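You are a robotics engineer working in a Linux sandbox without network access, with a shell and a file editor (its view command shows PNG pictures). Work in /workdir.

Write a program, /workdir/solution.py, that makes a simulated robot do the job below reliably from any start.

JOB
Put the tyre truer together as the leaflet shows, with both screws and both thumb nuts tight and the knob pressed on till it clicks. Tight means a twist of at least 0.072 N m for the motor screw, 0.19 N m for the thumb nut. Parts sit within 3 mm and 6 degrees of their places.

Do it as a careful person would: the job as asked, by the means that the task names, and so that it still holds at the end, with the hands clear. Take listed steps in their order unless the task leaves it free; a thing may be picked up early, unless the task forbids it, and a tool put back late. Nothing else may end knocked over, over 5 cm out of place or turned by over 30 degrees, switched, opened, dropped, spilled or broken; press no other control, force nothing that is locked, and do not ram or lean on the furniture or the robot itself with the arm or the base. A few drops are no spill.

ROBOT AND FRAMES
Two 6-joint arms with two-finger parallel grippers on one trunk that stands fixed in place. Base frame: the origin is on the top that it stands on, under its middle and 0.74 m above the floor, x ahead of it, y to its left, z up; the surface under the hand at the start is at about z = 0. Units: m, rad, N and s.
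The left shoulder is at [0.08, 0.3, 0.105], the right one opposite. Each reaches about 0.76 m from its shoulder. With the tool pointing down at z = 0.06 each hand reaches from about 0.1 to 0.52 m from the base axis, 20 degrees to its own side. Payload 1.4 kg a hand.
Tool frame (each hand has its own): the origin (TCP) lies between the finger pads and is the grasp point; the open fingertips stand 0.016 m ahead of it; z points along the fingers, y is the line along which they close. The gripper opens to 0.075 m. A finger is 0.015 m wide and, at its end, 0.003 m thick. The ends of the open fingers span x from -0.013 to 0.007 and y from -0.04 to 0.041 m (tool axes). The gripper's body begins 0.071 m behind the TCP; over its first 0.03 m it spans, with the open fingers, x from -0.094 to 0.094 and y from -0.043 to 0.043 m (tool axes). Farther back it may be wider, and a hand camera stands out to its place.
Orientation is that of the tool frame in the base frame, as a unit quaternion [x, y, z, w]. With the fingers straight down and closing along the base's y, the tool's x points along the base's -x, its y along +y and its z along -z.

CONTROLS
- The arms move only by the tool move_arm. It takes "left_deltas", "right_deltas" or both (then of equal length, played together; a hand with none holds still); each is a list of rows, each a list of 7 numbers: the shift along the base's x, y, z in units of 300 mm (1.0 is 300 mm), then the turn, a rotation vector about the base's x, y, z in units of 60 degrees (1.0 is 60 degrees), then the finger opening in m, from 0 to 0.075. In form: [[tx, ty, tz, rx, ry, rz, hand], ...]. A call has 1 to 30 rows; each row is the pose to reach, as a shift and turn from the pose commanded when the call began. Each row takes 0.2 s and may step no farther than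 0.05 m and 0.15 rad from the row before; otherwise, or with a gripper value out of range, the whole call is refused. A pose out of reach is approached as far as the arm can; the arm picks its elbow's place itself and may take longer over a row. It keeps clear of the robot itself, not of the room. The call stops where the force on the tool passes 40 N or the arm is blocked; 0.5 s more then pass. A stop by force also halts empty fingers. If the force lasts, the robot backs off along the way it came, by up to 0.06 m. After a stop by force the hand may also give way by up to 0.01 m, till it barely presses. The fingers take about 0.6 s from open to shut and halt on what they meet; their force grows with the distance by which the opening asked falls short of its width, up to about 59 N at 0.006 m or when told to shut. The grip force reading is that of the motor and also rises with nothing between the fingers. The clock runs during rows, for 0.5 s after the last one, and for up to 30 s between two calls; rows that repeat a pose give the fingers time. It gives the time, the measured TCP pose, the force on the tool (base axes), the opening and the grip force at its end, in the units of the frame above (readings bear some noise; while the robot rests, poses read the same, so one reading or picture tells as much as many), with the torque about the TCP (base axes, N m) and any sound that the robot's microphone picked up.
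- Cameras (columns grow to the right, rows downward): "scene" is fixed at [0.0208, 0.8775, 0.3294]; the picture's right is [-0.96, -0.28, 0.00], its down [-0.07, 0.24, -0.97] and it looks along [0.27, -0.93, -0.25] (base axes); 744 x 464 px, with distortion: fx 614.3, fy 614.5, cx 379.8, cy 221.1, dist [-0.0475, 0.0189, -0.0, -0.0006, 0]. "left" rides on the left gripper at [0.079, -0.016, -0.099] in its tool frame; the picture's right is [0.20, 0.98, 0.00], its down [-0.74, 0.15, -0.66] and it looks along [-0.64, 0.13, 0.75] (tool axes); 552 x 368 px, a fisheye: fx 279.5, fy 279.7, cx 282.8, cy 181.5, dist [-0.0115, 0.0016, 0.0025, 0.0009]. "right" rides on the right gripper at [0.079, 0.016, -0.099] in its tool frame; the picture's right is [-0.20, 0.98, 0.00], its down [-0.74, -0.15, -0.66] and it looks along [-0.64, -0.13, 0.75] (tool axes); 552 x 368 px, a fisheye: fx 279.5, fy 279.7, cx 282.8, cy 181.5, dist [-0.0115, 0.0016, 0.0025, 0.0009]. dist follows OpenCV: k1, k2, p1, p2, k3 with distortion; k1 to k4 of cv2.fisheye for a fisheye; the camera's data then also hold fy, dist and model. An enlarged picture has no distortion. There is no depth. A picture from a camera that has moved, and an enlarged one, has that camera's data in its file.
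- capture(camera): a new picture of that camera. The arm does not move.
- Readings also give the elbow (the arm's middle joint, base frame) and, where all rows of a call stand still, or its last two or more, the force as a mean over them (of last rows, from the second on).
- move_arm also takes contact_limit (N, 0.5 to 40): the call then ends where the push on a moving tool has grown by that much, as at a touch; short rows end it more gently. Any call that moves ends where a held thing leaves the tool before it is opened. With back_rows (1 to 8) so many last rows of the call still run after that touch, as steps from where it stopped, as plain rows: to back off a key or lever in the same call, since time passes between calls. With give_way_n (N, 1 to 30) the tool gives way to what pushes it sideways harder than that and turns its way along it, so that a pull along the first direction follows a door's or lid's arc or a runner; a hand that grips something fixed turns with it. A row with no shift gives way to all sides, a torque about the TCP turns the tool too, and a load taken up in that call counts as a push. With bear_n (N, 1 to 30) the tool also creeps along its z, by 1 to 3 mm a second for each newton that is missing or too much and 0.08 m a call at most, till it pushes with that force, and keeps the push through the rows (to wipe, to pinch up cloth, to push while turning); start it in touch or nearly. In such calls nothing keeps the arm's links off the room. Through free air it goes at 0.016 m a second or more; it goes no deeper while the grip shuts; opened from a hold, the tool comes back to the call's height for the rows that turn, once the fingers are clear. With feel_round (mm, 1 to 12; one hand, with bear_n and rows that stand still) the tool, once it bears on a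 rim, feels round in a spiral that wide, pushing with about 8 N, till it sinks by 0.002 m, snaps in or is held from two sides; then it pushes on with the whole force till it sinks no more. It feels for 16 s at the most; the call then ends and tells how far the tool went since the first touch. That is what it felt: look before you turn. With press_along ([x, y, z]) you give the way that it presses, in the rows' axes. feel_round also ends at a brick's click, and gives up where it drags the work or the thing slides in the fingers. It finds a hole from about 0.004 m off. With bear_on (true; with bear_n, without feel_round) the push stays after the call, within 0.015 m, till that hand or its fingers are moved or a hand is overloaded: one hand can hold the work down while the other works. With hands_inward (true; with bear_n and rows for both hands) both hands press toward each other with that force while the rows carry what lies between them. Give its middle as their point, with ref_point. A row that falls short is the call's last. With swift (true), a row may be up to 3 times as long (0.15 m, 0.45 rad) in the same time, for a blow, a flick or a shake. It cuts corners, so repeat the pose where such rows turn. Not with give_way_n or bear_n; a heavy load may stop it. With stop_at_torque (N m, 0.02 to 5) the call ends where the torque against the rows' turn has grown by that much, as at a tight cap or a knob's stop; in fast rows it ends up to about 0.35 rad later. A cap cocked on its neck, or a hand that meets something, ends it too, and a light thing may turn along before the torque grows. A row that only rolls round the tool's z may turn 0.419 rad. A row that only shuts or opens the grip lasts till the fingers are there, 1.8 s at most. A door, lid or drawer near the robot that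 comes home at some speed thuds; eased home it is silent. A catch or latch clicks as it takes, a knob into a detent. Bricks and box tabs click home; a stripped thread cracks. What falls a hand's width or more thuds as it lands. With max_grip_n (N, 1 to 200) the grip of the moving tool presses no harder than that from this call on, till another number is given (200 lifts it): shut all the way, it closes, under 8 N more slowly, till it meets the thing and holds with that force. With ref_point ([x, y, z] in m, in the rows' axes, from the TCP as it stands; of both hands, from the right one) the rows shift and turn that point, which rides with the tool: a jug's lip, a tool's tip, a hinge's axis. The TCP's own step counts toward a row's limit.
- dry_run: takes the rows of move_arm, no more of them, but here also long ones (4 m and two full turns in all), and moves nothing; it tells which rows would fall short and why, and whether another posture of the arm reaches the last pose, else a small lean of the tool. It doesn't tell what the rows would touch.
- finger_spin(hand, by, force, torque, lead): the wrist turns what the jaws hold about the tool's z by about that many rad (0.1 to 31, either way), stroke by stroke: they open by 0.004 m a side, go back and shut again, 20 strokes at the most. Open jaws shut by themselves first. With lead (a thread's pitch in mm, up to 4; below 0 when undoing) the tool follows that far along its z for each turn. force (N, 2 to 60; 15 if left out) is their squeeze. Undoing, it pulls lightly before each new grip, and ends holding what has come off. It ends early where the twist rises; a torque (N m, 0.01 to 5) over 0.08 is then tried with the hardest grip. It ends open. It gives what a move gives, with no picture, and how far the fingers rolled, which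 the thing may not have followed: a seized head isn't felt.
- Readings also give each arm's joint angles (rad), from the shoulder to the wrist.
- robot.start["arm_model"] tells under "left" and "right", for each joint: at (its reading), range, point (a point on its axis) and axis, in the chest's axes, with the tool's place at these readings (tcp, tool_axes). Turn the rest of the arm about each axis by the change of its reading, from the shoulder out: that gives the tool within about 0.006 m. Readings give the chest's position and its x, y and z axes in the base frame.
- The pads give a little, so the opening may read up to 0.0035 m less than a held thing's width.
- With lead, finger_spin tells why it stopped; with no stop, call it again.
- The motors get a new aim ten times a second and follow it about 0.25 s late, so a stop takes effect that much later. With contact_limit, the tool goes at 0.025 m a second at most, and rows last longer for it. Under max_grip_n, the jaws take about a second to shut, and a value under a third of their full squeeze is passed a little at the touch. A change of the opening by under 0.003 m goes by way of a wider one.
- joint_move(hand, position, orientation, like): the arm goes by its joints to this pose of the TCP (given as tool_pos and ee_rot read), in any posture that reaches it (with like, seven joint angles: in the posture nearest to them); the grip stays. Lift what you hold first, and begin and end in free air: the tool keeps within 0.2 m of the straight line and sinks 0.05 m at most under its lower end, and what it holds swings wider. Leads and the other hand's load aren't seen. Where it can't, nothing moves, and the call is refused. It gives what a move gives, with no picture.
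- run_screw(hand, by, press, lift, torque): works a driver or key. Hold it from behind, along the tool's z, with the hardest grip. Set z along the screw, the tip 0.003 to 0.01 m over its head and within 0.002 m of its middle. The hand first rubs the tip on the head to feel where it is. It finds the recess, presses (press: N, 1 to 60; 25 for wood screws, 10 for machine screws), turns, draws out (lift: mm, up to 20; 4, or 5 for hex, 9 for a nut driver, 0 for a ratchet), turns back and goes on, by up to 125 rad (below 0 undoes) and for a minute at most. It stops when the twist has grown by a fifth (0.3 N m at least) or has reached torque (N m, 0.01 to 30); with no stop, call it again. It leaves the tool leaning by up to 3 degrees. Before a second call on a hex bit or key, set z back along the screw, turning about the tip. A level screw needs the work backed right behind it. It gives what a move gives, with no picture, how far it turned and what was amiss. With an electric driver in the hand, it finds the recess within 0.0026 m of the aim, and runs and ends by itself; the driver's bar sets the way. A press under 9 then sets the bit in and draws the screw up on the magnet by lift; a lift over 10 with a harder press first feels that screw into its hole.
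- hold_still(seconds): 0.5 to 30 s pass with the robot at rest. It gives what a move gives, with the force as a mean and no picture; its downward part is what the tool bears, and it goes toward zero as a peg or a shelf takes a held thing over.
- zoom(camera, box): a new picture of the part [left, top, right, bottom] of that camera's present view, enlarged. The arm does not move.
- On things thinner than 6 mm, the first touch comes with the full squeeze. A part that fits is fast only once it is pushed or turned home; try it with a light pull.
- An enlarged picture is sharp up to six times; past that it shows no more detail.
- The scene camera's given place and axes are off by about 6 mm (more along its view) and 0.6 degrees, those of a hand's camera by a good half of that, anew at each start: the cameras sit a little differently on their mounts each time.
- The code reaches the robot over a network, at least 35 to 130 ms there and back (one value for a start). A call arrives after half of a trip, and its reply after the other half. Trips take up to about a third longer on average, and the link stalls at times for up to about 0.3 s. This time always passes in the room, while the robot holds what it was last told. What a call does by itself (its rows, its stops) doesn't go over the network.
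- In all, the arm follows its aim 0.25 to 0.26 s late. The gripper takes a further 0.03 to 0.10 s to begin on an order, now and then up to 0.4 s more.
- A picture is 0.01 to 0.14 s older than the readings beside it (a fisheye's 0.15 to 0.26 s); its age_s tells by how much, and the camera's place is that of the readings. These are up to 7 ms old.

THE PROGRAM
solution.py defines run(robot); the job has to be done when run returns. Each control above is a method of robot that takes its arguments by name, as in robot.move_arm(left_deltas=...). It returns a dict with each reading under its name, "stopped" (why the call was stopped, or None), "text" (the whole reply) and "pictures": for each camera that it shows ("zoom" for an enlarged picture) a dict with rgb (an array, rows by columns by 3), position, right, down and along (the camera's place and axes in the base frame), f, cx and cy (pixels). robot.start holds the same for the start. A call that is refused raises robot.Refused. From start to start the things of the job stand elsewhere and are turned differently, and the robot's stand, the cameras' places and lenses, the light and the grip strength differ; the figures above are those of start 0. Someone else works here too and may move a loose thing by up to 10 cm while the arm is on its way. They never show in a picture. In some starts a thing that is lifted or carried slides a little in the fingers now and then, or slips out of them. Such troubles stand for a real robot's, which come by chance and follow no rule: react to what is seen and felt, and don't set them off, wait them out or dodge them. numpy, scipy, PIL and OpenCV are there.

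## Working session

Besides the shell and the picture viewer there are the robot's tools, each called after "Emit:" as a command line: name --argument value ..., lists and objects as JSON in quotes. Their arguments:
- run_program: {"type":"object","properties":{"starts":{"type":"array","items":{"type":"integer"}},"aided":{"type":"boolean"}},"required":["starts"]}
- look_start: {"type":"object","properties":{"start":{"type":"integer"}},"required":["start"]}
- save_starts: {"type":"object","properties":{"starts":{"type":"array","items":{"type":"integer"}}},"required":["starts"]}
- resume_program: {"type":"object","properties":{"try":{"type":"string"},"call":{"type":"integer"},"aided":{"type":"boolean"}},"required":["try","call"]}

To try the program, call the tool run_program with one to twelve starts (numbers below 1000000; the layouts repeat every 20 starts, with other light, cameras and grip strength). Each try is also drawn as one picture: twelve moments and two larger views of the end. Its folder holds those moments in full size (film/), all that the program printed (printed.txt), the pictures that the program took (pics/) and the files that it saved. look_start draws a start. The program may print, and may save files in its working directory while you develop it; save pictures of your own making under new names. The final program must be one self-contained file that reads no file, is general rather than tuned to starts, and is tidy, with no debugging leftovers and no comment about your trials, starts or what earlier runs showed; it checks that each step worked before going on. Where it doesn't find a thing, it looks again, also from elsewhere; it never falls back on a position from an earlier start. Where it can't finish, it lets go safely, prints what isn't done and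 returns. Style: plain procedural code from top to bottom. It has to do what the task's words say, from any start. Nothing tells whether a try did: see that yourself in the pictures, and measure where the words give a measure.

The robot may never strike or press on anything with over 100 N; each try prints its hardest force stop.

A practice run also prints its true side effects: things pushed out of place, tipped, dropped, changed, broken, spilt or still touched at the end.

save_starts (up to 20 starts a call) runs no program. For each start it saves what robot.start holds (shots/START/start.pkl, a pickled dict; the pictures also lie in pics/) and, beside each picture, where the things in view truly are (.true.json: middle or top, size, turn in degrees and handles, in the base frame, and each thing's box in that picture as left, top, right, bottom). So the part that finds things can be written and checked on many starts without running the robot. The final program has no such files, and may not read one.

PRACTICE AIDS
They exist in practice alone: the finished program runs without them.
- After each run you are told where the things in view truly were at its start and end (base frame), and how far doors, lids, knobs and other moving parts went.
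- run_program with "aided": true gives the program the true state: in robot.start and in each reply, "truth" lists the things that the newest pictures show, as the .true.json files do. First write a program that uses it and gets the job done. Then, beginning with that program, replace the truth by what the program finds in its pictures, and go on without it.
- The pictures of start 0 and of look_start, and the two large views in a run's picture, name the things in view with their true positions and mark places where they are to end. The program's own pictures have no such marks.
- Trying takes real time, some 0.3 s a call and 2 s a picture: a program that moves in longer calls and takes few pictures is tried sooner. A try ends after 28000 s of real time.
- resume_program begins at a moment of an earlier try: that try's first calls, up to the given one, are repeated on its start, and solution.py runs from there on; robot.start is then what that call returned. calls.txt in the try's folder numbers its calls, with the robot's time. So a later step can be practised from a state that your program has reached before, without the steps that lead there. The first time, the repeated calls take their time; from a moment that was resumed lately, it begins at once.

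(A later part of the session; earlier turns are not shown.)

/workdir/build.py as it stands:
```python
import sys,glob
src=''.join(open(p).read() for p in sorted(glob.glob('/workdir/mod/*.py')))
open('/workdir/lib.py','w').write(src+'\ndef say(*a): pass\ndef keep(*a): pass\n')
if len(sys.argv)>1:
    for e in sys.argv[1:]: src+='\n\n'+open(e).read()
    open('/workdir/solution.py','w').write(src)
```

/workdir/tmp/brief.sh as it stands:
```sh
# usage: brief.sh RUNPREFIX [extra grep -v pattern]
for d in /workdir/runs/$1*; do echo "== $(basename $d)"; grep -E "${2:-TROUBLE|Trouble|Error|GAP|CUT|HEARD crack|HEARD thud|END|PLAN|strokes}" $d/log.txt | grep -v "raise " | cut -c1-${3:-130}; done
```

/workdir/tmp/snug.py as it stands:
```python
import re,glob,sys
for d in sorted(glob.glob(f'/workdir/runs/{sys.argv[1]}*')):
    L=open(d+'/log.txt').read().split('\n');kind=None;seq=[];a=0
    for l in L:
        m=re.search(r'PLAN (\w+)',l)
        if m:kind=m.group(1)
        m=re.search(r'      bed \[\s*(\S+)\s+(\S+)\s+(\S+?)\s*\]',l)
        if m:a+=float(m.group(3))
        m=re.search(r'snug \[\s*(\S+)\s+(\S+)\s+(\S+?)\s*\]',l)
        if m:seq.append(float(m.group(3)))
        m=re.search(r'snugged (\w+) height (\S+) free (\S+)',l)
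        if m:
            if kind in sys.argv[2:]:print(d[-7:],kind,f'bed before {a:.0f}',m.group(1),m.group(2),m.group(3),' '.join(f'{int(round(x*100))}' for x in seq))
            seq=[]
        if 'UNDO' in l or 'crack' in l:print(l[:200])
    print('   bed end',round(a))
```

```bash
cd /workdir; sed -n 261,530p mod/h_work.py
```

```text
        say('    try', attempt, offset(O, rim) * 1e3, 'F', reading(hand, 'force'))  # dev
        if O[2, 3] < rim[2, 3] - min(0.002, 0.6 * (mouth - release)):
            break
        if norm(offset(world['bed'], bed)[:3]) > 0.003 or O[2, 3] > rim[2, 3] + 0.008:
            raise Trouble(f'the {kind} has met something on its way in')
        if O[2, 3] > rim[2, 3] + 0.001 and attempt % 3 == 0:
            arm['lead'][2] = max(arm['lead'][2] - 0.002, -0.006)
        elif O[2, 3] > rim[2, 3] + 0.001:
            ray = O[:3, 3] - pic['T'][:3, 3]
            O = shifted(O, ray * (rim[2, 3] - O[2, 3]) / ray[2])
            load['held'] = load['anchor'] = inv(tool_pose(hand)) @ O
        arm['lead'] += offset(shifted(rim, seek), O) * [0.7, 0.7, 0, 0.5, 0.5, 0.5]
        arm['lead'][:2] = np.clip(arm['lead'][:2], usual[:2] - 0.006, usual[:2] + 0.006)
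    else:
        raise Trouble(f'the {kind} would not go in')
    for press in (0.002, 0.005, 0.009, 0.014):
        goal = arm['aim'].copy()
        goal[2, 3] = command(hand, tool_at(release - press))[2, 3]
        glide(hand, [goal, goal], step=0.003)
        check_load(hand)
        O, _ = study(hand, load)
        height = (O - world['bed'] @ at)[2, 3]
        say('    pushed', press, height * 1e3, 'F', reading(hand, 'force'))  # dev
        if clicked() if kind == 'knob' else height < release + 0.001 or kind in STROKE:
            break
    glide(hand, [shifted(arm['aim'], UP * (press - 0.002))] * 2)
    let_go(hand, slack)


def find_on_pins(pic, kind, at, low, high):
    """A part's pose between two heights over its seat and the share of its edges that fit; off centre only if need be."""
    model, seat, others = MODEL[kind], world['bed'] @ at, [(assembly(), world['bed'])]
    gap, free, fits = middle_of(kind, at)[1] / 25, 0.0 if kind in STROKE else 0.05, []
    for aside, doubt in ((0, 0.0), (0.0016, 0.1)):
        tries = [shifted(seat, [*xy, z]) for xy in lattice([-aside] * 2, [aside] * 2, 0.0004) for z in np.arange(low, high, 0.0003)]
        O, share = fit_edges([pic], model, search_edges([pic], model, tries, others, gap), [0.0003, 0.0003, 0.003, free, free, free / 5],
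                             (1.5, 1, 0.7, 0.5, 0.4)[2 * (free == 0):], others, gap)
        fits.append((O, share - doubt))
        if share > 0.7:
            break
    return max(fits, key=lambda fit: fit[1])


def height_over_seat(hand, part, at, low, high):
    """Measure how far a part on its pins stands over its seat, at the corner that is farthest off."""
    kind, model = part['kind'], MODEL[part['kind']]
    O = shifted(world['bed'] @ at, UP * (low + high) / 2)
    pics = close_up(hand, kind, O)
    follow_bed(pics, [(model, O)], 2)
    O, share = find_on_pins(pics[1], kind, at, low, high)
    keep(pics[1], 'seat', (MODEL[kind], O))  # dev
    say('    over seat', offset(O, world['bed'] @ at) * 1e3, round(share, 2))  # dev
    if share < 0.42:
        world['placed'] = None
        raise Trouble(f'the {kind} is not on its pins')
    part['pose'], world['released'] = O, part
    return (apply(O, span(model)) - apply(world['bed'] @ at, span(model)))[:, 2].max()


# ---------------------------------------------------------------- turning screws and nuts

# For running a part down: the squeeze (N) and the twist (N m) that ends a stroke. For drawing it tight: the angle of
# a step, the twist that it needs, and by how much the steps' noisy readings must exceed that in sum.
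TWIST = {'screw': (55, 0.1, 0.1, 0.08, 0.25), 'nut': (30, 0.15, 0.035, 0.2, 0.45)}


def twist(hand):
    return reading(hand, 'wrist_torque')[2]


def draw_tight(hand, aims, needed, enough):
    """Turn on step by step with the hardest grip; True once the twist has stayed over the needed one for long enough."""
    set_jaws(hand, 0, 2, max_grip_n=200)
    surplus = 0.0
    for aim in aims:
        if not glide(hand, [aim]):
            return False
        say('      snug', reading(hand, 'wrist_torque'), 'F', reading(hand, 'force'), 'gap', reading(hand, 'finger_gap') * 1e3, 'lag', offset(aim, read_pose(hand))[5] * 1e3)  # dev
        surplus = max(0.0, surplus + twist(hand) - needed)
        if surplus > enough:
            return True
    return False


def swing_back(hand, arc, lift):
    """Go back with open jaws, lift over the poses of a stroke, and down to the first of them."""
    back = [command(hand, shifted(T, UP * lift)) for T in arc[::-1]]
    down = [command(hand, shifted(arc[0], UP * lift * u)) for u in ((1, 0.7, 0.4, 0.2, 0, 0) if lift else (0,))]
    for _ in range(3):
        here = int(np.argmin([norm(offset(T, arms[hand]['aim'])[3:]) for T in back]))
        if glide(hand, [back[here], *back[here:], *down]):
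            return
    raise Trouble('the arm was stopped on its way')


def tighten(part, at):
    """Turn a screw or a nut down stroke by stroke, and draw it tight."""
    kind = part['kind']
    (opening, lift), height = np.array(STROKE[kind][2:4]) * MM, FIT[kind][1] * MM
    squeeze, ending, step, needed, enough = TWIST[kind]
    strokes = plan_strokes(kind, world['bed'] @ at, obstacles(scene(part)))
    if strokes is None:
        raise Trouble(f'no hand can turn the {kind}')
    hand, G, sweep = strokes
    say('strokes', hand, np.degrees(sweep), 'lean', np.arccos(-G[2, 2]), 'yaw', np.degrees(heading(world['bed'] @ at @ G @ pose(FLIP))))  # dev
    arm, press = arms[hand], 0.001 if kind == 'screw' else 0.003

    def arc(up=0.0, angles=np.linspace(0, sweep, int(sweep / 0.135) + 2)):
        rise = np.clip(height - 0.0015, -0.0005, 0.003) if kind == 'screw' else max(height, 0)
        return [shifted(world['bed'] @ at @ pose(rz(-a)) @ G, UP * (rise + up)) for a in angles]

    hover_over(hand, arc()[0], opening)
    height = height_over_seat(hand, part, at, -0.002, FIT[kind][0] * MM + 0.002)
    for _ in range(2):
        line_up(hand, arc(0.012)[0])
    come_down(hand, arc()[0], 0.012)
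    usual, heights, free, resisted = arm['lead'].copy(), [], [0.06], False
    blind_start = not in_sight(hand, arc()[0], kind, world['bed'] @ at)
    while len(heights) < 9 or heights[-9] - height > 0.0003:
        if blind_start:
            follow_bed([fix(hand)], [(MODEL[kind], part['pose'])], 2)
        else:
            height = height_over_seat(hand, part, at, height - 0.0015, height + 0.001)
        heights.append(height)
        for _ in range(3):
            error = correct(hand, arc()[0], 0.5)
            arm['lead'] = usual + np.clip(arm['lead'] - usual, -0.0025, 0.0025)
            say('    start', error * 1e3, 'lead', arms[hand]['lead'][:3] * 1e3, 'F', reading(hand, 'force'), 'lag', (read_angles(hand) - ik(hand, arm['aim'])) * 1e3)  # dev
            if norm(error[:2]) < 0.003 and -0.002 < error[2] < 0.0025:
                break
            come_down(hand, arc()[0], 0.008)
            fix(hand)
        low, stalled = height < 0.0018, len(heights) > 2 and heights[-3] - height < 0.0002
        if low and (resisted or stalled):
            aims = [command(hand, T) for T in arc(-press / 2, np.arange(0, sweep, step)[1:30])]
            tight, resisted = draw_tight(hand, aims, np.median(free) + needed, enough), False
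            say('  snugged', tight, 'height', round(height * 1e3, 2), 'free', np.median(free))  # dev
            if tight:
                set_jaws(hand, opening, 2)
                return True
        else:
            aims = [arm['aim']] * 2 + [command(hand, T) for T in arc(-press)[1:]]
            whole = glide(hand, aims + aims[-1:], 0, max_grip_n=squeeze, stop_at_torque=ending if low else 0.3)
            resisted = not whole or twist(hand) > np.median(free) + 0.07
            free += [twist(hand)] * (not resisted)
            say('  stroke', len(heights), 'height', round(height * 1e3, 2), 'twist', reading(hand, 'wrist_torque'), 'F', reading(hand, 'force'), 'gap', reading(hand, 'finger_gap') * 1e3, reading(hand, 'finger_force'), 't', link['reply']['t'])  # dev
        set_jaws(hand, opening, 2)
        if blind_start:
            swing_back(hand, arc(lift)[::-1], 0)
            height = height_over_seat(hand, part, at, height - 0.0015, height + 0.001)
        swing_back(hand, arc(), lift)
    raise Trouble(f'the {kind} did not get tight')


# ---------------------------------------------------------------- the job

def carry(part, at):
    """Take a part to its seat, or to a place on the mat where it can be taken better."""
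    kind = part['kind']
    hand, i, (_, G, opening), (_, H, _), stage = route = plan(part, world['bed'] @ at)
    say('PLAN', kind, hand, i, round(route[2][0], 1), round(route[3][0], 1), 'stage', stage is not None and stage[:3, 3] * 1e3, 't', link['reply']['t'])  # dev
    world['choice'] = kind, hand, i
    if take(hand, part, GRASPS[kind][i]['width'], G, opening):
        load = arms[hand]['load']
        load['held'] = load['anchor'] = load['held'] @ G @ inv(H)
        if stage is not None:
            set_down(hand, stage)
        else:
            put_in(hand, at)
            world.update(placed=part, released=part)
            part.update(hand=hand, grasp=H)
    world['choice'] = None


def is_seated(part, at):
    """Look from above whether a part that needs no turning has gone all the way down."""
    kind, hand = part['kind'], part['hand']
    hover_over(hand, shifted(world['bed'] @ at @ part['grasp'], UP * FIT[kind][1] * MM), arms[hand]['jaws'])
    height = height_over_seat(hand, part, at, -0.002, FIT[kind][0] * MM + 0.002)
    return height < 0.0025 and (kind != 'knob' or clicked())


def fit(kind, at):
    """One of the leaflet's steps, or what is left to do of it."""
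    for _ in range(12):
        part = world['placed'] or next((part for part in world['loose'] if part['kind'] == kind), None)
        if part is None or missing(kind):
            raise Trouble(f'a {kind} was not found')
        if not world['placed']:
            carry(part, at)
        elif tighten(part, at) if kind in STROKE else is_seated(part, at):
            world.update(placed=None, released=None, loose=[other for other in world['loose'] if other is not part])
            world['fitted'].append((kind, at))
            return
        else:
            world['placed'] = None
    raise Trouble(f'the {kind} could not be seated')


def put_aside(hand):
    """Set the held part down where there is room for it: upright if that can be done, else as it hangs in the fingers."""
    load = arms[hand]['load']
    kind, near = load['part']['kind'], surroundings(hand)
    for R, lift in [*[(R, 0) for R in rests(kind)], (FLIP @ load['held'][:3, :3], 0.004)]:
        places = [shifted(S, UP * lift) for spot in resting_places(kind, R, ALL_ROUND[::2], near) for S in spot]
        costs = [effort(hand, S @ inv(load['held']), load['width'] + 0.011, 0.025, near) for S in places]
        if min(costs, default=np.inf) < np.inf:
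            return set_down(hand, places[np.argmin(costs)])
    raise Trouble(f'there is no room to put the {kind} down')


def free_hands():
    """Put down what the hands hold, and take them out of the way."""
    for hand, arm in arms.items():
        if arm['load']:
            put_aside(hand)
        elif not arm['parked']:
            set_jaws(hand, max(arm['jaws'], reading(hand, 'finger_gap') + 0.006))
    for hand in SIDE:
        park(hand)


def start_afresh(at):
    """Find everything anew. A part that was let go at its seat and shows nowhere else gets a second look there."""
    free_hands()
    pics, released = [pic for hand in SIDE for pic in tour(hand, VIEWS, 0.17)], world['released']
    world.update(bed=None, released=None, loose=[world['placed']] if world['placed'] else [])
    if not spot_things(pics, SURE, True):
        if released and missing(released['kind']):
            world['placed'] = released
            world['loose'].append(released)
        search_all(pics, True)
    if world['placed']:
        world['placed']['pose'] = world['bed'] @ at


def do_step(kind, at):
    for attempt in range(5):
        try:
            if attempt:
                start_afresh(at)
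            return fit(kind, at)
        except (Trouble, link['robot'].Refused) as trouble:
            say('TROUBLE', trouble)  # dev
            reason = str(trouble)
            world['failed'].append(world['choice'])
            world['choice'] = None
    raise Trouble(reason)


def run(robot):
    connect(robot)
    try:
        search_all(first_look())
        checkpoint('survey')  # dev
        for kind, at in STEPS:
            do_step(kind, at)
            checkpoint(f'step{len(world["fitted"])}')  # dev
    except (Trouble, robot.Refused) as trouble:
        print(f"Not done: {', '.join(kind for kind, _ in STEPS[len(world['fitted']):])} ({trouble}).")
    for _ in range(3):
        try:
            return free_hands()
        except (Trouble, robot.Refused) as trouble:
            print(f'The hands are not clear yet ({trouble}).')
```

```bash
cd /workdir; cp -r mod mod_v6; python build.py exp/dev.py; python -c "import ast;ast.parse(open('solution.py').read())"
```

```text
(no output)
```

Emit:
run_program --starts '[63,87,77,60,64,65,66,54,55,56,58,59]'

```text
start 63: the program ran to its end; ended at 1537 s after 829 calls; force stops 0; side effects: none; picture: runs/040_start63/film.png
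truly, at the start (base frame, m): truer motor middle [0.284, 0.218, 0.027], turned -28.0 degrees; wheel spindle middle [0.483, -0.254, 0.021], turned 49.0 degrees; spindle clamp middle [0.27, -0.246, 0.016], turned -33.0 degrees; abrasive block middle [0.459, -0.383, 0.025], turned 68.0 degrees; motor screw middle [0.375, 0.114, 0.014], turned 92.0 degrees; motor screw middle [0.52, 0.145, 0.014], turned 63.0 degrees; thumb nut middle [0.234, -0.137, 0.013], turned 95.0 degrees; thumb nut middle [0.504, -0.014, 0.013], turned 73.0 degrees; speed knob middle [0.221, 0.142, 0.014], turned 84.0 degrees; stubby screwdriver middle [0.388, 0.271, 0.054], turned 64.0 degrees; truer bed middle [0.378, -0.025, 0.043], turned -90.0 degrees; truer work board middle [0.37, -0.025, 0.02], turned -90.0 degrees; truer leaflet middle [0.642, -0.025, 0.133], turned -90.0 degrees
truly, at the end (base frame, m): truer motor middle [0.411, -0.058, 0.043], turned -90.0 degrees; wheel spindle middle [0.368, -0.025, 0.048], turned 89.0 degrees; spindle clamp middle [0.373, -0.025, 0.063], turned -91.0 degrees; abrasive block middle [0.343, -0.024, 0.041], turned -91.0 degrees; motor screw middle [0.431, -0.043, 0.023], turned 179.0 degrees; motor screw middle [0.43, -0.083, 0.023], turned -127.0 degrees; thumb nut middle [0.378, 0.002, 0.08], turned 63.0 degrees; thumb nut middle [0.378, -0.05, 0.08], turned -87.0 degrees; speed knob middle [0.419, 0.032, 0.05], turned -69.0 degrees; stubby screwdriver middle [0.387, 0.272, 0.054], turned 24.0 degrees; red tape gun middle [0.199, 0.792, 0.029], turned 2.0 degrees; truer bed middle [0.379, -0.024, 0.043], turned -91.0 degrees

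start 87: the program ran to its end; ended at 1491 s after 831 calls; force stops 0; side effects: none; picture: runs/040_start87/film.png
truly, at the start (base frame, m): truer motor middle [0.203, 0.075, 0.027], turned 62.0 degrees; wheel spindle middle [0.39, -0.128, 0.021], turned 2.0 degrees; spindle clamp middle [0.36, -0.2, 0.016], turned 14.0 degrees; abrasive block middle [0.277, -0.273, 0.025], turned -76.0 degrees; motor screw middle [0.344, 0.305, 0.014], turned -151.0 degrees; thumb nut middle [0.495, -0.176, 0.013], turned 21.0 degrees; thumb nut middle [0.087, -0.083, 0.007], turned 23.0 degrees; speed knob middle [0.441, 0.171, 0.014], turned 5.0 degrees; stubby screwdriver middle [0.387, 0.317, 0.054], turned 66.0 degrees; truer bed middle [0.378, 0.025, 0.043], turned -90.0 degrees; truer work board middle [0.37, 0.025, 0.02], turned -90.0 degrees; truer leaflet middle [0.642, 0.025, 0.133], turned -90.0 degrees
truly, at the end (base frame, m): truer motor middle [0.406, -0.011, 0.043], turned -93.0 degrees; wheel spindle middle [0.364, 0.025, 0.048], turned -93.0 degrees; spindle clamp middle [0.368, 0.024, 0.063], turned -93.0 degrees; abrasive block middle [0.339, 0.026, 0.041], turned -93.0 degrees; motor screw middle [0.425, 0.004, 0.023], turned -7.0 degrees; motor screw middle [0.423, -0.036, 0.023], turned -29.0 degrees; thumb nut middle [0.375, 0.05, 0.08], turned 20.0 degrees; thumb nut middle [0.372, -0.002, 0.08], turned -55.0 degrees; speed knob middle [0.416, 0.079, 0.05], turned 62.0 degrees; stubby screwdriver middle [0.387, 0.316, 0.054], turned 70.0 degrees; truer work board middle [0.37, 0.025, 0.02], turned -90.0 degrees; truer bed middle [0.374, 0.024, 0.043], turned -93.0 degrees

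start 77: the program ran to its end; ended at 1655 s after 946 calls; force stops 0; side effects: none; picture: runs/040_start77/film.png
truly, at the start (base frame, m): truer motor middle [0.192, 0.099, 0.026], turned -36.0 degrees; wheel spindle middle [0.409, -0.274, 0.021], turned 173.0 degrees; spindle clamp middle [0.51, 0.12, 0.016], turned -100.0 degrees; abrasive block middle [0.215, -0.227, 0.025], turned 127.0 degrees; motor screw middle [0.308, -0.135, 0.014], turned -49.0 degrees; motor screw middle [0.255, 0.259, 0.014], turned 0.0 degrees; thumb nut middle [0.226, 0.193, 0.013], turned -143.0 degrees; thumb nut middle [0.219, 0.009, 0.013], turned 88.0 degrees; speed knob middle [0.274, 0.199, 0.014], turned 90.0 degrees; stubby screwdriver middle [0.389, 0.321, 0.054], turned 76.0 degrees; truer bed middle [0.378, 0.025, 0.043], turned -90.0 degrees; truer work board middle [0.37, 0.025, 0.02], turned -90.0 degrees; truer leaflet middle [0.642, 0.025, 0.133], turned -90.0 degrees
truly, at the end (base frame, m): truer motor middle [0.409, -0.011, 0.043], turned -92.0 degrees; wheel spindle middle [0.367, 0.024, 0.048], turned 87.0 degrees; spindle clamp middle [0.372, 0.025, 0.063], turned -93.0 degrees; abrasive block middle [0.342, 0.025, 0.041], turned -93.0 degrees; motor screw middle [0.429, 0.003, 0.023], turned -135.0 degrees; thumb nut middle [0.378, 0.05, 0.08], turned 35.0 degrees; thumb nut middle [0.375, -0.002, 0.08], turned 26.0 degrees; speed knob middle [0.419, 0.079, 0.05], turned -47.0 degrees; stubby screwdriver middle [0.387, 0.321, 0.054], turned 22.0 degrees; truer work board middle [0.37, 0.025, 0.02], turned -90.0 degrees; truer bed middle [0.378, 0.024, 0.043], turned -93.0 degrees; red tape gun middle [0.199, 0.842, 0.029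], turned 2.0 degrees

start 60: the program ran to its end; ended at 1436 s after 795 calls; force stops 0; side effects: none; picture: runs/040_start60/film.png
truly, at the start (base frame, m): truer motor middle [0.389, 0.254, 0.027], turned 161.0 degrees; wheel spindle middle [0.475, -0.292, 0.021], turned -177.0 degrees; spindle clamp middle [0.195, 0.158, 0.013], turned 172.0 degrees; abrasive block middle [0.274, -0.212, 0.025], turned -9.0 degrees; motor screw middle [0.464, 0.151, 0.014], turned 57.0 degrees; motor screw middle [0.291, 0.353, 0.014], turned 135.0 degrees; thumb nut middle [0.357, -0.308, 0.013], turned -19.0 degrees; thumb nut middle [0.458, -0.184, 0.013], turned -9.0 degrees; speed knob middle [0.255, 0.203, 0.014], turned -146.0 degrees; stubby screwdriver middle [0.389, 0.371, 0.054], turned 76.0 degrees; truer bed middle [0.378, 0.075, 0.043], turned -90.0 degrees; truer work board middle [0.37, 0.075, 0.02], turned -90.0 degrees; truer leaflet middle [0.645, 0.058, 0.133], turned -91.0 degrees
truly, at the end (base frame, m): truer motor middle [0.411, 0.042, 0.043], turned -89.0 degrees; wheel spindle middle [0.367, 0.075, 0.048], turned 90.0 degrees; spindle clamp middle [0.371, 0.075, 0.063], turned -91.0 degrees; abrasive block middle [0.342, 0.076, 0.041], turned -90.0 degrees; motor screw middle [0.43, 0.057, 0.023], turned -54.0 degrees; motor screw middle [0.43, 0.017, 0.023], turned 115.0 degrees; thumb nut middle [0.377, 0.101, 0.08], turned -19.0 degrees; thumb nut middle [0.377, 0.049, 0.08], turned -11.0 degrees; speed knob middle [0.417, 0.132, 0.05], turned 78.0 degrees; stubby screwdriver middle [0.388, 0.371, 0.054], turned 23.0 degrees; truer work board middle [0.37, 0.075, 0.02], turned -90.0 degrees; truer bed middle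 [0.378, 0.075, 0.043], turned -90.0 degrees

start 64: the program ran to its end; ended at 1375 s after 774 calls; force stops 0; side effects: none; picture: runs/040_start64/film.png
truly, at the start (base frame, m): truer motor middle [0.449, 0.046, 0.027], turned -132.0 degrees; wheel spindle middle [0.433, -0.27, 0.021], turned -117.0 degrees; spindle clamp middle [0.233, -0.396, 0.016], turned -137.0 degrees; abrasive block middle [0.462, -0.471, 0.025], turned 71.0 degrees; motor screw middle [0.247, 0.058, 0.014], turned 121.0 degrees; motor screw middle [0.345, 0.048, 0.014], turned 99.0 degrees; thumb nut middle [0.375, -0.004, 0.013], turned -27.0 degrees; thumb nut middle [0.354, -0.262, 0.013], turned 125.0 degrees; speed knob middle [0.377, 0.044, 0.014], turned 76.0 degrees; stubby screwdriver middle [0.389, 0.171, 0.054], turned 76.0 degrees; truer bed middle [0.378, -0.125, 0.043], turned -90.0 degrees; truer work board middle [0.37, -0.125, 0.02], turned -90.0 degrees; truer leaflet middle [0.642, -0.125, 0.133], turned -90.0 degrees; red tape gun middle [0.199, 0.692, 0.029], turned 2.0 degrees
truly, at the end (base frame, m): truer motor middle [0.41, -0.159, 0.043], turned -88.0 degrees; wheel spindle middle [0.366, -0.126, 0.048], turned -90.0 degrees; spindle clamp middle [0.371, -0.126, 0.063], turned -90.0 degrees; abrasive block middle [0.342, -0.126, 0.041], turned -90.0 degrees; motor screw middle [0.43, -0.143, 0.023], turned 86.0 degrees; motor screw middle [0.43, -0.183, 0.023], turned -165.0 degrees; thumb nut middle [0.377, -0.152, 0.08], turned 106.0 degrees; thumb nut middle [0.376, -0.1, 0.08], turned 23.0 degrees; speed knob middle [0.416, -0.068, 0.05], turned 61.0 degrees; stubby screwdriver middle [0.387, 0.171, 0.054], turned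 23.0 degrees; truer bed middle [0.377, -0.126, 0.043], turned -90.0 degrees; truer work board middle [0.37, -0.125, 0.02], turned -90.0 degrees; red tape gun middle [0.199, 0.692, 0.029], turned 2.0 degrees

start 65: the program ran to its end; ended at 1383 s after 742 calls; force stops 0; side effects: none; picture: runs/040_start65/film.png
truly, at the start (base frame, m): truer motor middle [0.351, 0.213, 0.027], turned -170.0 degrees; wheel spindle middle [0.157, 0.045, 0.021], turned -106.0 degrees; spindle clamp middle [0.26, -0.216, 0.016], turned -117.0 degrees; abrasive block middle [0.427, -0.088, 0.025], turned -121.0 degrees; motor screw middle [0.438, 0.043, 0.014], turned -66.0 degrees; motor screw middle [0.262, 0.401, 0.014], turned 30.0 degrees; thumb nut middle [0.429, 0.19, 0.013], turned 155.0 degrees; thumb nut middle [0.167, -0.186, 0.013], turned 144.0 degrees; speed knob middle [0.406, 0.327, 0.014], turned -104.0 degrees; stubby screwdriver middle [0.339, 0.371, 0.054], turned 76.0 degrees; truer bed middle [0.328, 0.075, 0.043], turned -90.0 degrees; truer work board middle [0.32, 0.075, 0.02], turned -90.0 degrees; truer leaflet middle [0.592, 0.075, 0.133], turned -90.0 degrees
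truly, at the end (base frame, m): truer motor middle [0.361, 0.041, 0.043], turned -91.0 degrees; wheel spindle middle [0.318, 0.075, 0.048], turned -91.0 degrees; spindle clamp middle [0.322, 0.075, 0.063], turned -91.0 degrees; abrasive block middle [0.293, 0.076, 0.041], turned -91.0 degrees; motor screw middle [0.38, 0.056, 0.023], turned -151.0 degrees; motor screw middle [0.379, 0.016, 0.023], turned -10.0 degrees; thumb nut middle [0.328, 0.101, 0.08], turned 169.0 degrees; thumb nut middle [0.327, 0.049, 0.08], turned 109.0 degrees; speed knob middle [0.368, 0.131, 0.05], turned 135.0 degrees; stubby screwdriver middle [0.338, 0.371, 0.054], turned 23.0 degrees; truer work board middle [0.32, 0.075, 0.02], turned -90.0 degrees; truer bed middle [0.328, 0.075, 0.043], turned -91.0 degrees

start 66: the program ran to its end; ended at 1453 s after 800 calls; force stops 0; side effects: none; picture: runs/040_start66/film.png
truly, at the start (base frame, m): truer motor middle [0.382, 0.135, 0.027], turned 170.0 degrees; wheel spindle middle [0.351, -0.231, 0.021], turned -71.0 degrees; spindle clamp middle [0.238, -0.261, 0.016], turned -119.0 degrees; abrasive block middle [0.453, -0.337, 0.025], turned 27.0 degrees; motor screw middle [0.482, 0.163, 0.014], turned -66.0 degrees; motor screw middle [0.262, 0.047, 0.014], turned -97.0 degrees; thumb nut middle [0.493, -0.211, 0.013], turned -19.0 degrees; thumb nut middle [0.399, -0.436, 0.013], turned -116.0 degrees; speed knob middle [0.197, 0.135, 0.011], turned -101.0 degrees; stubby screwdriver middle [0.389, 0.271, 0.054], turned 76.0 degrees; truer bed middle [0.378, -0.025, 0.043], turned -90.0 degrees; truer work board middle [0.37, -0.025, 0.02], turned -90.0 degrees; truer leaflet middle [0.648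, -0.012, 0.133], turned -91.0 degrees
truly, at the end (base frame, m): truer motor middle [0.41, -0.06, 0.043], turned -89.0 degrees; wheel spindle middle [0.367, -0.027, 0.048], turned -90.0 degrees; spindle clamp middle [0.37, -0.027, 0.063], turned -90.0 degrees; abrasive block middle [0.341, -0.027, 0.041], turned -90.0 degrees; motor screw middle [0.429, -0.085, 0.023], turned 99.0 degrees; motor screw middle [0.429, -0.045, 0.023], turned 18.0 degrees; thumb nut middle [0.376, -0.001, 0.08], turned -35.0 degrees; thumb nut middle [0.376, -0.053, 0.08], turned 143.0 degrees; speed knob middle [0.416, 0.03, 0.05], turned 108.0 degrees; stubby screwdriver middle [0.387, 0.271, 0.054], turned 23.0 degrees; red tape gun middle [0.199, 0.792, 0.029], turned 2.0 degrees; truer bed middle [0.377, -0.027, 0.043], turned -90.0 degrees; truer work board middle [0.37, -0.025, 0.02], turned -90.0 degrees

start 54: the program ran to its end; ended at 1396 s after 777 calls; force stops 0; side effects: none; picture: runs/040_start54/film.png
truly, at the start (base frame, m): truer motor middle [0.333, 0.23, 0.027], turned -101.0 degrees; wheel spindle middle [0.34, -0.14, 0.021], turned 178.0 degrees; spindle clamp middle [0.258, -0.318, 0.016], turned 84.0 degrees; abrasive block middle [0.404, -0.368, 0.025], turned 43.0 degrees; motor screw middle [0.298, 0.156, 0.014], turned -111.0 degrees; motor screw middle [0.242, 0.065, 0.014], turned 114.0 degrees; thumb nut middle [0.286, -0.257, 0.013], turned 5.0 degrees; thumb nut middle [0.115, 0.058, 0.007], turned -11.0 degrees; speed knob middle [0.416, 0.306, 0.014], turned -177.0 degrees; stubby screwdriver middle [0.339, 0.321, 0.054], turned 76.0 degrees; truer bed middle [0.328, 0.025, 0.043], turned -90.0 degrees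; truer work board middle [0.32, 0.025, 0.02], turned -90.0 degrees; truer leaflet middle [0.592, 0.025, 0.133], turned -90.0 degrees
truly, at the end (base frame, m): truer motor middle [0.36, -0.008, 0.043], turned -91.0 degrees; wheel spindle middle [0.317, 0.027, 0.048], turned 88.0 degrees; spindle clamp middle [0.322, 0.026, 0.063], turned -92.0 degrees; abrasive block middle [0.292, 0.027, 0.041], turned -92.0 degrees; motor screw middle [0.379, 0.007, 0.023], turned 47.0 degrees; thumb nut middle [0.326, 0.0, 0.08], turned 3.0 degrees; thumb nut middle [0.328, 0.052, 0.08], turned 94.0 degrees; speed knob middle [0.369, 0.082, 0.05], turned 45.0 degrees; stubby screwdriver middle [0.337, 0.321, 0.054], turned 23.0 degrees; truer work board middle [0.32, 0.025, 0.02], turned -90.0 degrees; truer bed middle [0.328, 0.026, 0.043], turned -92.0 degrees

start 55: the program ran to its end; ended at 1512 s after 867 calls; force stops 0; side effects: none; picture: runs/040_start55/film.png
truly, at the start (base frame, m): truer motor middle [0.291, 0.284, 0.027], turned -133.0 degrees; wheel spindle middle [0.383, -0.402, 0.021], turned 74.0 degrees; spindle clamp middle [0.261, -0.036, 0.016], turned -119.0 degrees; abrasive block middle [0.353, -0.306, 0.025], turned 159.0 degrees; motor screw middle [0.241, -0.197, 0.014], turned 30.0 degrees; motor screw middle [0.225, 0.244, 0.014], turned -161.0 degrees; thumb nut middle [0.465, -0.281, 0.013], turned -169.0 degrees; thumb nut middle [0.342, -0.159, 0.013], turned 92.0 degrees; speed knob middle [0.496, 0.221, 0.014], turned 13.0 degrees; stubby screwdriver middle [0.389, 0.271, 0.054], turned 76.0 degrees; truer bed middle [0.378, -0.025, 0.043], turned -90.0 degrees; truer work board middle [0.37, -0.025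, 0.02], turned -90.0 degrees; truer leaflet middle [0.642, -0.025, 0.133], turned -90.0 degrees
truly, at the end (base frame, m): truer motor middle [0.411, -0.059, 0.043], turned -90.0 degrees; wheel spindle middle [0.369, -0.025, 0.048], turned 89.0 degrees; spindle clamp middle [0.373, -0.025, 0.063], turned -91.0 degrees; abrasive block middle [0.343, -0.025, 0.041], turned -91.0 degrees; motor screw middle [0.43, -0.084, 0.023], turned -77.0 degrees; motor screw middle [0.431, -0.044, 0.023], turned 16.0 degrees; thumb nut middle [0.379, 0.001, 0.08], turned -172.0 degrees; thumb nut middle [0.378, -0.051, 0.08], turned 69.0 degrees; speed knob middle [0.419, 0.032, 0.05], turned 27.0 degrees; stubby screwdriver middle [0.387, 0.271, 0.054], turned 23.0 degrees; red tape gun middle [0.199, 0.792, 0.029], turned 2.0 degrees; truer work board middle [0.37, -0.025, 0.02], turned -90.0 degrees; truer bed middle [0.379, -0.025, 0.043], turned -91.0 degrees

start 56: the program ran to its end; ended at 1377 s after 751 calls; force stops 0; side effects: none; picture: runs/040_start56/film.png
truly, at the start (base frame, m): truer motor middle [0.2, 0.018, 0.027], turned -78.0 degrees; wheel spindle middle [0.47, -0.225, 0.021], turned 143.0 degrees; spindle clamp middle [0.19, -0.109, 0.01], turned -87.0 degrees; abrasive block middle [0.455, -0.333, 0.025], turned 53.0 degrees; motor screw middle [0.307, 0.241, 0.014], turned -106.0 degrees; motor screw middle [0.515, -0.077, 0.014], turned -119.0 degrees; thumb nut middle [0.249, -0.319, 0.013], turned 46.0 degrees; thumb nut middle [0.28, -0.246, 0.013], turned -170.0 degrees; speed knob middle [0.45, 0.208, 0.014], turned 12.0 degrees; stubby screwdriver middle [0.389, 0.221, 0.054], turned 76.0 degrees; truer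 bed middle [0.378, -0.075, 0.043], turned -90.0 degrees; truer work board middle [0.37, -0.075, 0.02], turned -90.0 degrees; truer leaflet middle [0.642, -0.075, 0.133], turned -90.0 degrees
truly, at the end (base frame, m): truer motor middle [0.41, -0.109, 0.043], turned -88.0 degrees; wheel spindle middle [0.367, -0.076, 0.048], turned 90.0 degrees; spindle clamp middle [0.371, -0.076, 0.063], turned -90.0 degrees; abrasive block middle [0.342, -0.076, 0.041], turned -90.0 degrees; motor screw middle [0.429, -0.094, 0.023], turned -102.0 degrees; motor screw middle [0.43, -0.134, 0.023], turned -171.0 degrees; thumb nut middle [0.376, -0.05, 0.08], turned 21.0 degrees; thumb nut middle [0.377, -0.102, 0.08], turned 83.0 degrees; speed knob middle [0.416, -0.019, 0.05], turned 162.0 degrees; stubby screwdriver middle [0.387, 0.221, 0.054], turned 23.0 degrees; truer bed middle [0.377, -0.076, 0.043], turned -90.0 degrees; truer work board middle [0.37, -0.075, 0.02], turned -90.0 degrees; red tape gun middle [0.199, 0.742, 0.029], turned 2.0 degrees

start 58: the program ran to its end; ended at 1390 s after 776 calls; force stops 0; side effects: none; picture: runs/040_start58/film.png
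truly, at the start (base frame, m): truer motor middle [0.222, 0.086, 0.027], turned -5.0 degrees; wheel spindle middle [0.367, -0.393, 0.021], turned 22.0 degrees; spindle clamp middle [0.218, -0.176, 0.013], turned -160.0 degrees; abrasive block middle [0.275, -0.327, 0.025], turned 96.0 degrees; motor screw middle [0.352, 0.086, 0.014], turned -12.0 degrees; motor screw middle [0.198, -0.053, 0.008], turned -1.0 degrees; thumb nut middle [0.365, 0.13, 0.013], turned -162.0 degrees; thumb nut middle [0.242, -0.245, 0.013], turned 178.0 degrees; speed knob middle [0.267, 0.157, 0.014], turned 57.0 degrees; stubby screwdriver middle [0.388, 0.271, 0.054], turned 64.0 degrees; truer bed middle [0.378, -0.025, 0.043], turned -90.0 degrees; truer work board middle [0.37, -0.025, 0.02], turned -90.0 degrees; truer leaflet middle [0.642, -0.025, 0.133], turned -90.0 degrees
truly, at the end (base frame, m): truer motor middle [0.411, -0.058, 0.043], turned -89.0 degrees; wheel spindle middle [0.368, -0.024, 0.048], turned 89.0 degrees; spindle clamp middle [0.372, -0.025, 0.063], turned -91.0 degrees; abrasive block middle [0.342, -0.024, 0.041], turned -91.0 degrees; motor screw middle [0.43, -0.043, 0.023], turned 78.0 degrees; motor screw middle [0.43, -0.083, 0.023], turned -108.0 degrees; thumb nut middle [0.377, -0.05, 0.08], turned 149.0 degrees; thumb nut middle [0.377, 0.002, 0.08], turned -62.0 degrees; speed knob middle [0.418, 0.032, 0.05], turned 132.0 degrees; stubby screwdriver middle [0.387, 0.271, 0.054], turned 24.0 degrees; red tape gun middle [0.199, 0.792, 0.029], turned 2.0 degrees

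start 59: the program ran to its end; ended at 1419 s after 779 calls; force stops 0; side effects: none; picture: runs/040_start59/film.png
truly, at the start (base frame, m): truer motor middle [0.434, 0.184, 0.027], turned -16.0 degrees; wheel spindle middle [0.412, -0.225, 0.021], turned 32.0 degrees; spindle clamp middle [0.228, -0.041, 0.016], turned 94.0 degrees; abrasive block middle [0.172, -0.213, 0.025], turned -95.0 degrees; motor screw middle [0.205, -0.1, 0.014], turned -6.0 degrees; motor screw middle [0.148, -0.103, 0.008], turned 172.0 degrees; thumb nut middle [0.335, -0.211, 0.013], turned 113.0 degrees; thumb nut middle [0.294, -0.096, 0.013], turned -178.0 degrees; speed knob middle [0.446, 0.031, 0.014], turned 171.0 degrees; stubby screwdriver middle [0.339, 0.321, 0.054], turned 76.0 degrees; truer bed middle [0.328, 0.025, 0.043], turned -90.0 degrees; truer work board middle [0.32, 0.025, 0.02], turned -90.0 degrees; truer leaflet middle [0.592, 0.025, 0.133], turned -90.0 degrees
truly, at the end (base frame, m): truer motor middle [0.361, -0.008, 0.043], turned -90.0 degrees; wheel spindle middle [0.318, 0.026, 0.048], turned -91.0 degrees; spindle clamp middle [0.322, 0.026, 0.063], turned -91.0 degrees; abrasive block middle [0.293, 0.027, 0.041], turned -91.0 degrees; motor screw middle [0.38, 0.007, 0.023], turned -100.0 degrees; motor screw middle [0.379, -0.033, 0.023], turned 76.0 degrees; thumb nut middle [0.328, 0.052, 0.08], turned 111.0 degrees; thumb nut middle [0.327, 0.0, 0.08], turned 152.0 degrees; speed knob middle [0.368, 0.082, 0.05], turned 6.0 degrees; stubby screwdriver middle [0.337, 0.321, 0.054], turned 23.0 degrees; truer work board middle [0.32, 0.025, 0.02], turned -90.0 degrees; truer bed middle [0.328, 0.026, 0.043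], turned -91.0 degrees
```

```bash
cd /workdir; sh tmp/brief.sh 040 "TROUBLE|Error|GAP|END|HEARD (crack|thud)|meet the|slid|CUT" 170; cat runs/040_start*/printed.txt | head -20
```

```text
== 040_start54
726 CUT stopped in row 11 (right hand): the torque grew by the amount asked; the commanded pose is now the measured one {} aim [ 0.68  0.72 -0.41 -0.2  -0.07 -1.94] read 
1124 CUT stopped in row 11 (left hand): the torque grew by the amount asked; the commanded pose is now the measured one {} aim [-0.87  0.78 -0.54 -0.29 -0.1  -1.35] read 
1189       slid? [  -5.21   -0.17   -0.82    2.5  -361.92    3.17] 0.59 0.6
1681 CUT stopped in row 13 (left hand): the torque grew by the amount asked; the commanded pose is now the measured one {} aim [-0.86  0.39 -0.1  -0.32  0.   -1.23] read 
2024 CUT stopped in row 13 (left hand): the torque grew by the amount asked; the commanded pose is now the measured one {} aim [-0.9   0.5  -0.27 -0.27 -0.1  -1.33] read 
2177 END t 1395.6 cpu 65.07
== 040_start55
743 CUT stopped in row 23 (right hand): the torque grew by the amount asked; the commanded pose is now the measured one {} aim [ 0.57  0.68 -0.35 -0.31 -0.11 -1.98] read 
1185 CUT stopped in row 8 (right hand): the torque grew by the amount asked; the commanded pose is now the measured one {} aim [ 0.48  0.6  -0.2  -0.38 -0.11 -1.9 ] read 
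1377 TROUBLE the nut is not where it was
1916 CUT stopped in row 14 (left hand): the torque grew by the amount asked; the commanded pose is now the measured one {} aim [-0.82  0.67 -0.55 -0.18 -0.07 -1.28] read 
2276 CUT stopped in row 15 (right hand): the torque grew by the amount asked; the commanded pose is now the measured one {} aim [ 0.62  0.52 -0.3  -0.25 -0.11 -1.41] read
2362 END t 1511.6 cpu 73.49
== 040_start56
369       slid? [ -1.87   0.62  -2.37 -14.41 294.35  13.11] 0.51 0.72
744 CUT stopped in row 23 (right hand): the torque grew by the amount asked; the commanded pose is now the measured one {} aim [ 0.43  0.6  -0.19 -0.36 -0.05 -1.87] read 
1202 CUT stopped in row 24 (right hand): the torque grew by the amount asked; the commanded pose is now the measured one {} aim [ 0.34  0.53 -0.08 -0.39 -0.05 -1.91] read
1743 CUT stopped in row 16 (right hand): the torque grew by the amount asked; the commanded pose is now the measured one {} aim [ 0.59  0.53 -0.3  -0.24 -0.05 -1.36] read
2098 CUT stopped in row 15 (right hand): the torque grew by the amount asked; the commanded pose is now the measured one {} aim [ 0.43  0.46 -0.18 -0.27  0.04 -1.22] read
2220 END t 1376.7 cpu 66.4
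== 040_start58
724 CUT stopped in row 11 (right hand): the torque grew by the amount asked; the commanded pose is now the measured one {} aim [ 0.53  0.73 -0.41 -0.26 -0.07 -1.89] read 
1169 CUT stopped in row 9 (right hand): the torque grew by the amount asked; the commanded pose is now the measured one {} aim [ 0.45  0.63 -0.24 -0.33 -0.07 -1.94] read 
1736 CUT stopped in row 13 (left hand): the torque grew by the amount asked; the commanded pose is now the measured one {} aim [-0.79  0.63 -0.49 -0.15 -0.16 -1.69] read 
2131 CUT stopped in row 16 (right hand): the torque grew by the amount asked; the commanded pose is now the measured one {} aim [ 0.59  0.54 -0.31 -0.22 -0.07 -1.44] read
2269 END t 1389.5 cpu 66.21
== 040_start59
736 CUT stopped in row 5 (right hand): the torque grew by the amount asked; the commanded pose is now the measured one {} aim [ 0.71  0.67 -0.32 -0.31 -0.09 -1.88] read [
1164 CUT stopped in row 12 (left hand): the torque grew by the amount asked; the commanded pose is now the measured one {} aim [-0.9   0.77 -0.52 -0.36 -0.08 -1.33] read 
1777 CUT stopped in row 11 (left hand): the torque grew by the amount asked; the commanded pose is now the measured one {} aim [-0.9   0.36 -0.07 -0.37  0.01 -1.2 ] read 
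2163 CUT stopped in row 11 (left hand): the torque grew by the amount asked; the commanded pose is now the measured one {} aim [-0.93  0.47 -0.25 -0.33 -0.09 -1.33] read 
2262 END t 1419.3 cpu 66.89
== 040_start60
729 CUT stopped in row 6 (left hand): the torque grew by the amount asked; the commanded pose is now the measured one {} aim [-0.6   0.81 -0.54 -0.25 -0.13 -1.05] read [-
1173 CUT stopped in row 16 (left hand): the torque grew by the amount asked; the commanded pose is now the measured one {} aim [-0.61  0.85 -0.64 -0.21 -0.3  -1.3 ] read 
1785 CUT stopped in row 12 (left hand): the torque grew by the amount asked; the commanded pose is now the measured one {} aim [-0.58  0.45 -0.18 -0.23 -0.14 -1.33] read 
2148 CUT stopped in row 14 (left hand): the torque grew by the amount asked; the commanded pose is now the measured one {} aim [-0.68  0.55 -0.32 -0.15 -0.14 -1.64] read 
2288 END t 1436.0 cpu 64.88
== 040_start63
312       slid? [ 1.2   0.12  5.94 -3.8   8.26  0.14] 0.39 0.8
769 CUT stopped in row 19 (right hand): the torque grew by the amount asked; the commanded pose is now the measured one {} aim [ 0.55  0.74 -0.44 -0.23 -0.09 -1.89] read 
1274 CUT stopped in row 5 (right hand): the torque grew by the amount asked; the commanded pose is now the measured one {} aim [ 0.47  0.65 -0.28 -0.3  -0.09 -1.8 ] read 
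1911 CUT stopped in row 14 (left hand): the torque grew by the amount asked; the commanded pose is now the measured one {} aim [-0.8   0.63 -0.47 -0.16 -0.11 -1.75] read 
1961       slid? [ 0.1  -0.16  0.92 -2.19 23.68 -0.69] 0.58 0.61
2281 CUT stopped in row 13 (right hand): the torque grew by the amount asked; the commanded pose is now the measured one {} aim [ 0.6   0.56 -0.35 -0.19 -0.1  -1.31] read
2395 END t 1537.4 cpu 67.92
== 040_start64
758 CUT stopped in row 6 (right hand): the torque grew by the amount asked; the commanded pose is now the measured one {} aim [ 0.37  0.43  0.04 -0.51 -0.11 -1.89] read [
1249 CUT stopped in row 12 (right hand): the torque grew by the amount asked; the commanded pose is now the measured one {} aim [ 0.27  0.38  0.11 -0.53 -0.11 -1.92] read
1349       slid? [  4.17  -0.02  -0.55   0.08 274.24  -3.35] 0.57 0.58
1769 CUT stopped in row 9 (right hand): the torque grew by the amount asked; the commanded pose is now the measured one {} aim [ 0.49  0.38 -0.1  -0.36 -0.02 -1.24] read 
2121 CUT stopped in row 9 (right hand): the torque grew by the amount asked; the commanded pose is now the measured one {} aim [ 0.35  0.28  0.05 -0.41 -0.02 -1.23] read 
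2229 END t 1374.7 cpu 62.99
== 040_start65
715 CUT stopped in row 23 (left hand): the torque grew by the amount asked; the commanded pose is now the measured one {} aim [-0.72  0.54 -0.12 -0.52 -0.1  -0.96] read [
1153 CUT stopped in row 11 (left hand): the torque grew by the amount asked; the commanded pose is now the measured one {} aim [-0.8   0.62 -0.25 -0.44 -0.12 -1.29] read 
1730 CUT stopped in row 22 (left hand): the torque grew by the amount asked; the commanded pose is now the measured one {} aim [-0.76  0.26  0.08 -0.38 -0.02 -1.18] read 
2101 CUT stopped in row 23 (left hand): the torque grew by the amount asked; the commanded pose is now the measured one {} aim [-0.87  0.38 -0.08 -0.34 -0.02 -1.23] read 
2236 END t 1382.7 cpu 62.44
== 040_start66
760 CUT stopped in row 20 (right hand): the torque grew by the amount asked; the commanded pose is now the measured one {} aim [ 0.57  0.67 -0.33 -0.33 -0.1  -1.95] read 
1234 CUT stopped in row 9 (right hand): the torque grew by the amount asked; the commanded pose is now the measured one {} aim [ 0.49  0.59 -0.19 -0.39 -0.11 -1.87] read 
1780 CUT stopped in row 9 (right hand): the torque grew by the amount asked; the commanded pose is now the measured one {} aim [ 0.72  0.63 -0.48 -0.17 -0.11 -1.72] read 
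2133 CUT stopped in row 8 (right hand): the torque grew by the amount asked; the commanded pose is now the measured one {} aim [ 0.62  0.5  -0.27 -0.27 -0.11 -1.36] read 
2159 CUT None {'right hand out of reach, approached as far as the arm can': "row 1 (row 1: the arm can't take that pose from this posture; short by 0.0 m and 0.052 rad)"}
2197       slid? [-0.24  0.03  4.31 -0.99 -8.88 -6.75] 0.53 0.85
2283 END t 1453.2 cpu 64.47
== 040_start77
266 CUT stopped in row 9 (right hand): the held thing left the tool; the commanded pose is now the measured one {} aim [ 0.7   0.86 -0.9  -0.07 -0.13 -0.67] read [ 1.3   
266 GAP 0.0 [173.91  91.34 135.38]
266 TROUBLE the motor slipped in the fingers
1076 CUT stopped in row 14 (left hand): the torque grew by the amount asked; the commanded pose is now the measured one {} aim [-0.71  0.84 -0.62 -0.3  -0.16 -1.1 ] read 
1557 CUT stopped in row 20 (right hand): the torque grew by the amount asked; the commanded pose is now the measured one {} aim [ 0.57  0.77 -0.47 -0.21 -0.14 -1.87] read
2051 CUT stopped in row 18 (left hand): the torque grew by the amount asked; the commanded pose is now the measured one {} aim [-0.73  0.51 -0.28 -0.26 -0.1  -1.36] read 
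2436 CUT stopped in row 14 (left hand): the torque grew by the amount asked; the commanded pose is now the measured one {} aim [-0.82  0.66 -0.52 -0.15 -0.09 -1.51] read 
2524 END t 1655.2 cpu 87.06
== 040_start87
774 CUT stopped in row 9 (left hand): the torque grew by the amount asked; the commanded pose is now the measured one {} aim [-0.74  0.77 -0.53 -0.4  -0.13 -1.01] read [-
1273 CUT stopped in row 7 (right hand): the torque grew by the amount asked; the commanded pose is now the measured one {} aim [ 0.58  0.67 -0.32 -0.35 -0.07 -1.83] read 
1831 CUT stopped in row 13 (left hand): the torque grew by the amount asked; the commanded pose is now the measured one {} aim [-0.76  0.45 -0.21 -0.33 -0.06 -1.38] read 
2199 CUT stopped in row 10 (right hand): the torque grew by the amount asked; the commanded pose is now the measured one {} aim [ 0.73  0.59 -0.41 -0.18 -0.07 -1.85] read
2295 END t 1491.3 cpu 68.01
```

```bash
cd /workdir; python tmp/snug.py 040 nut screw | cut -c1-220
```

```text
start54 screw bed before 2 False 0.54 0.04 1 6 4 10 6 8 9 4 10 9 6 7 6 6 7 5 3 7 2 7 6 1 8 4 4 9 7 7
start54 screw bed before 1 True 0.05 0.04 17 20 24 28
start54 screw bed before 0 True -0.09 0.06 12 20 20 20 32
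start54 nut bed before -1 True 0.06 0.06 16 26 23 23 26 32 44 31 38 41
start54 nut bed before -16 True -0.14 0.06 25 23 23 22 33 35 23 44 39
   bed end -35
start55 screw bed before 7 True 0.15 0.04 17 28 29
start55 screw bed before 16 True -0.15 0.04 21 23 21
start55 nut bed before 13 False 1.28 0.06 6 11 7 10 11 5 4 13 8 11 2 7 7 12 4 6 7 10 8 9 7 9 8 10 10 8 2 7 5
start55 nut bed before 12 True 0.35 0.06 17 21 27 28 33 44 24 33 28 37
start55 nut bed before -12 True 0.39 0.05 25 14 19 28 31 34 43 37
   bed end -12
start56 screw bed before 5 True 0.19 0.06 23 18 21 28
start56 screw bed before 20 True -0.18 0.05 11 17 17 23 25
start56 nut bed before 27 True 0.48 0.06 3 21 13 23 27 25 27 34 36 42 46
start56 nut bed before 25 True 0.6 0.06 15 22 21 22 35 33 34 26 27 36 44
   bed end 9
start58 screw bed before 5 True 0.18 0.07 17 21 23 22 20
start58 screw bed before 13 True -0.03 0.05 16 13 22 22 20
start58 nut bed before 11 True -0.25 0.06 17 11 25 25 39 28 33 42 32 49
start58 nut bed before -8 True 0.39 0.09 -1 12 13 20 23 23 36 27 34 30 37 33 49 41
   bed end -7
start59 screw bed before 8 True 0.17 0.05 18 28 25
start59 screw bed before 2 True 0.29 0.06 20 30 21
start59 nut bed before 9 True 0.59 0.06 16 30 21 23 26 24 23 17 16 15 19 30 32 29 29 35 43 51
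start59 nut bed before -16 True 0.25 0.05 11 33 27 30 32 28 36 35
   bed end -14
start60 screw bed before 2 True -0.02 0.07 15 25 18 33
start60 screw bed before 1 True 0.33 0.04 21 22 24
start60 nut bed before 4 True 0.34 0.05 21 25 33 34 33 33 40
start60 nut bed before -2 True -0.01 0.06 20 24 29 26 30 29 34 40 45
   bed end -1
start63 screw bed before 9 True 0.06 0.05 22 21 19 21
start63 screw bed before 14 True -0.21 0.05 14 17 21 32
start63 nut bed before 22 True 0.27 0.06 17 26 28 30 30 32 33 37 32 38
start63 nut bed before -10 True 0.58 0.07 15 25 20 20 23 25 33 30 27 10 13 23 27 28 35 31 36 43 44
   bed end -11
start64 screw bed before 2 True 0.01 0.06 12 15 15 22 24 20
start64 screw bed before 13 True -0.08 0.06 22 13 28 35
start64 nut bed before 15 True 0.62 0.06 18 21 24 29 25 42 39 37 49
start64 nut bed before 11 True 0.59 0.06 12 29 27 34 26 38 36 30 34
   bed end 8
start65 screw bed before -1 True 0.07 0.06 27 17 27
start65 screw bed before -7 True -0.24 0.06 15 20 28 33
start65 nut bed before -7 True 0.73 0.06 10 9 10 12 20 21 23 26 24 27 33 34 31 38 40
start65 nut bed before -15 True 0.35 0.06 11 29 22 14 9 8 8 10 15 21 22 28 21 23 32 33 34 37 41
   bed end -15
start66 screw bed before 4 True 0.13 0.06 20 23 38
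start66 screw bed before 12 True -0.14 0.05 24 21 28
start66 nut bed before 9 True 0.36 0.06 25 26 26 22 29 40 41 34 37
start66 nut bed before 8 True 0.5 0.07 17 21 34 24 27 27 38 33 29 53
   bed end 8
start77 screw bed before -34 False 0.62 0.05 11 12 11 9 8 6 8 10 12 11 8 8 10 10 9 9 8 9 11 9 10 9 10
start77 screw bed before -39 True 0.16 0.05 17 26 28
start77 screw bed before -25 True -0.14 0.06 22 25 22
start77 nut bed before -24 True -0.19 0.07 18 18 35 30 39 31 33 34 50
start77 nut bed before -29 True 0.46 0.04 21 25 24 24 29 30 36 47 37
   bed end -54
start87 screw bed before -50 True 0.16 0.06 18 26 25
start87 screw bed before -50 True -0.32 0.06 16 24 32
start87 nut bed before -44 True -0.1 0.06 25 18 22 27 25 23 21 27 31 30 44 40 39
start87 nut bed before -46 True -0.06 0.07 14 20 23 20 12 14 23 26 36 29 36 39 40
   bed end -47
```

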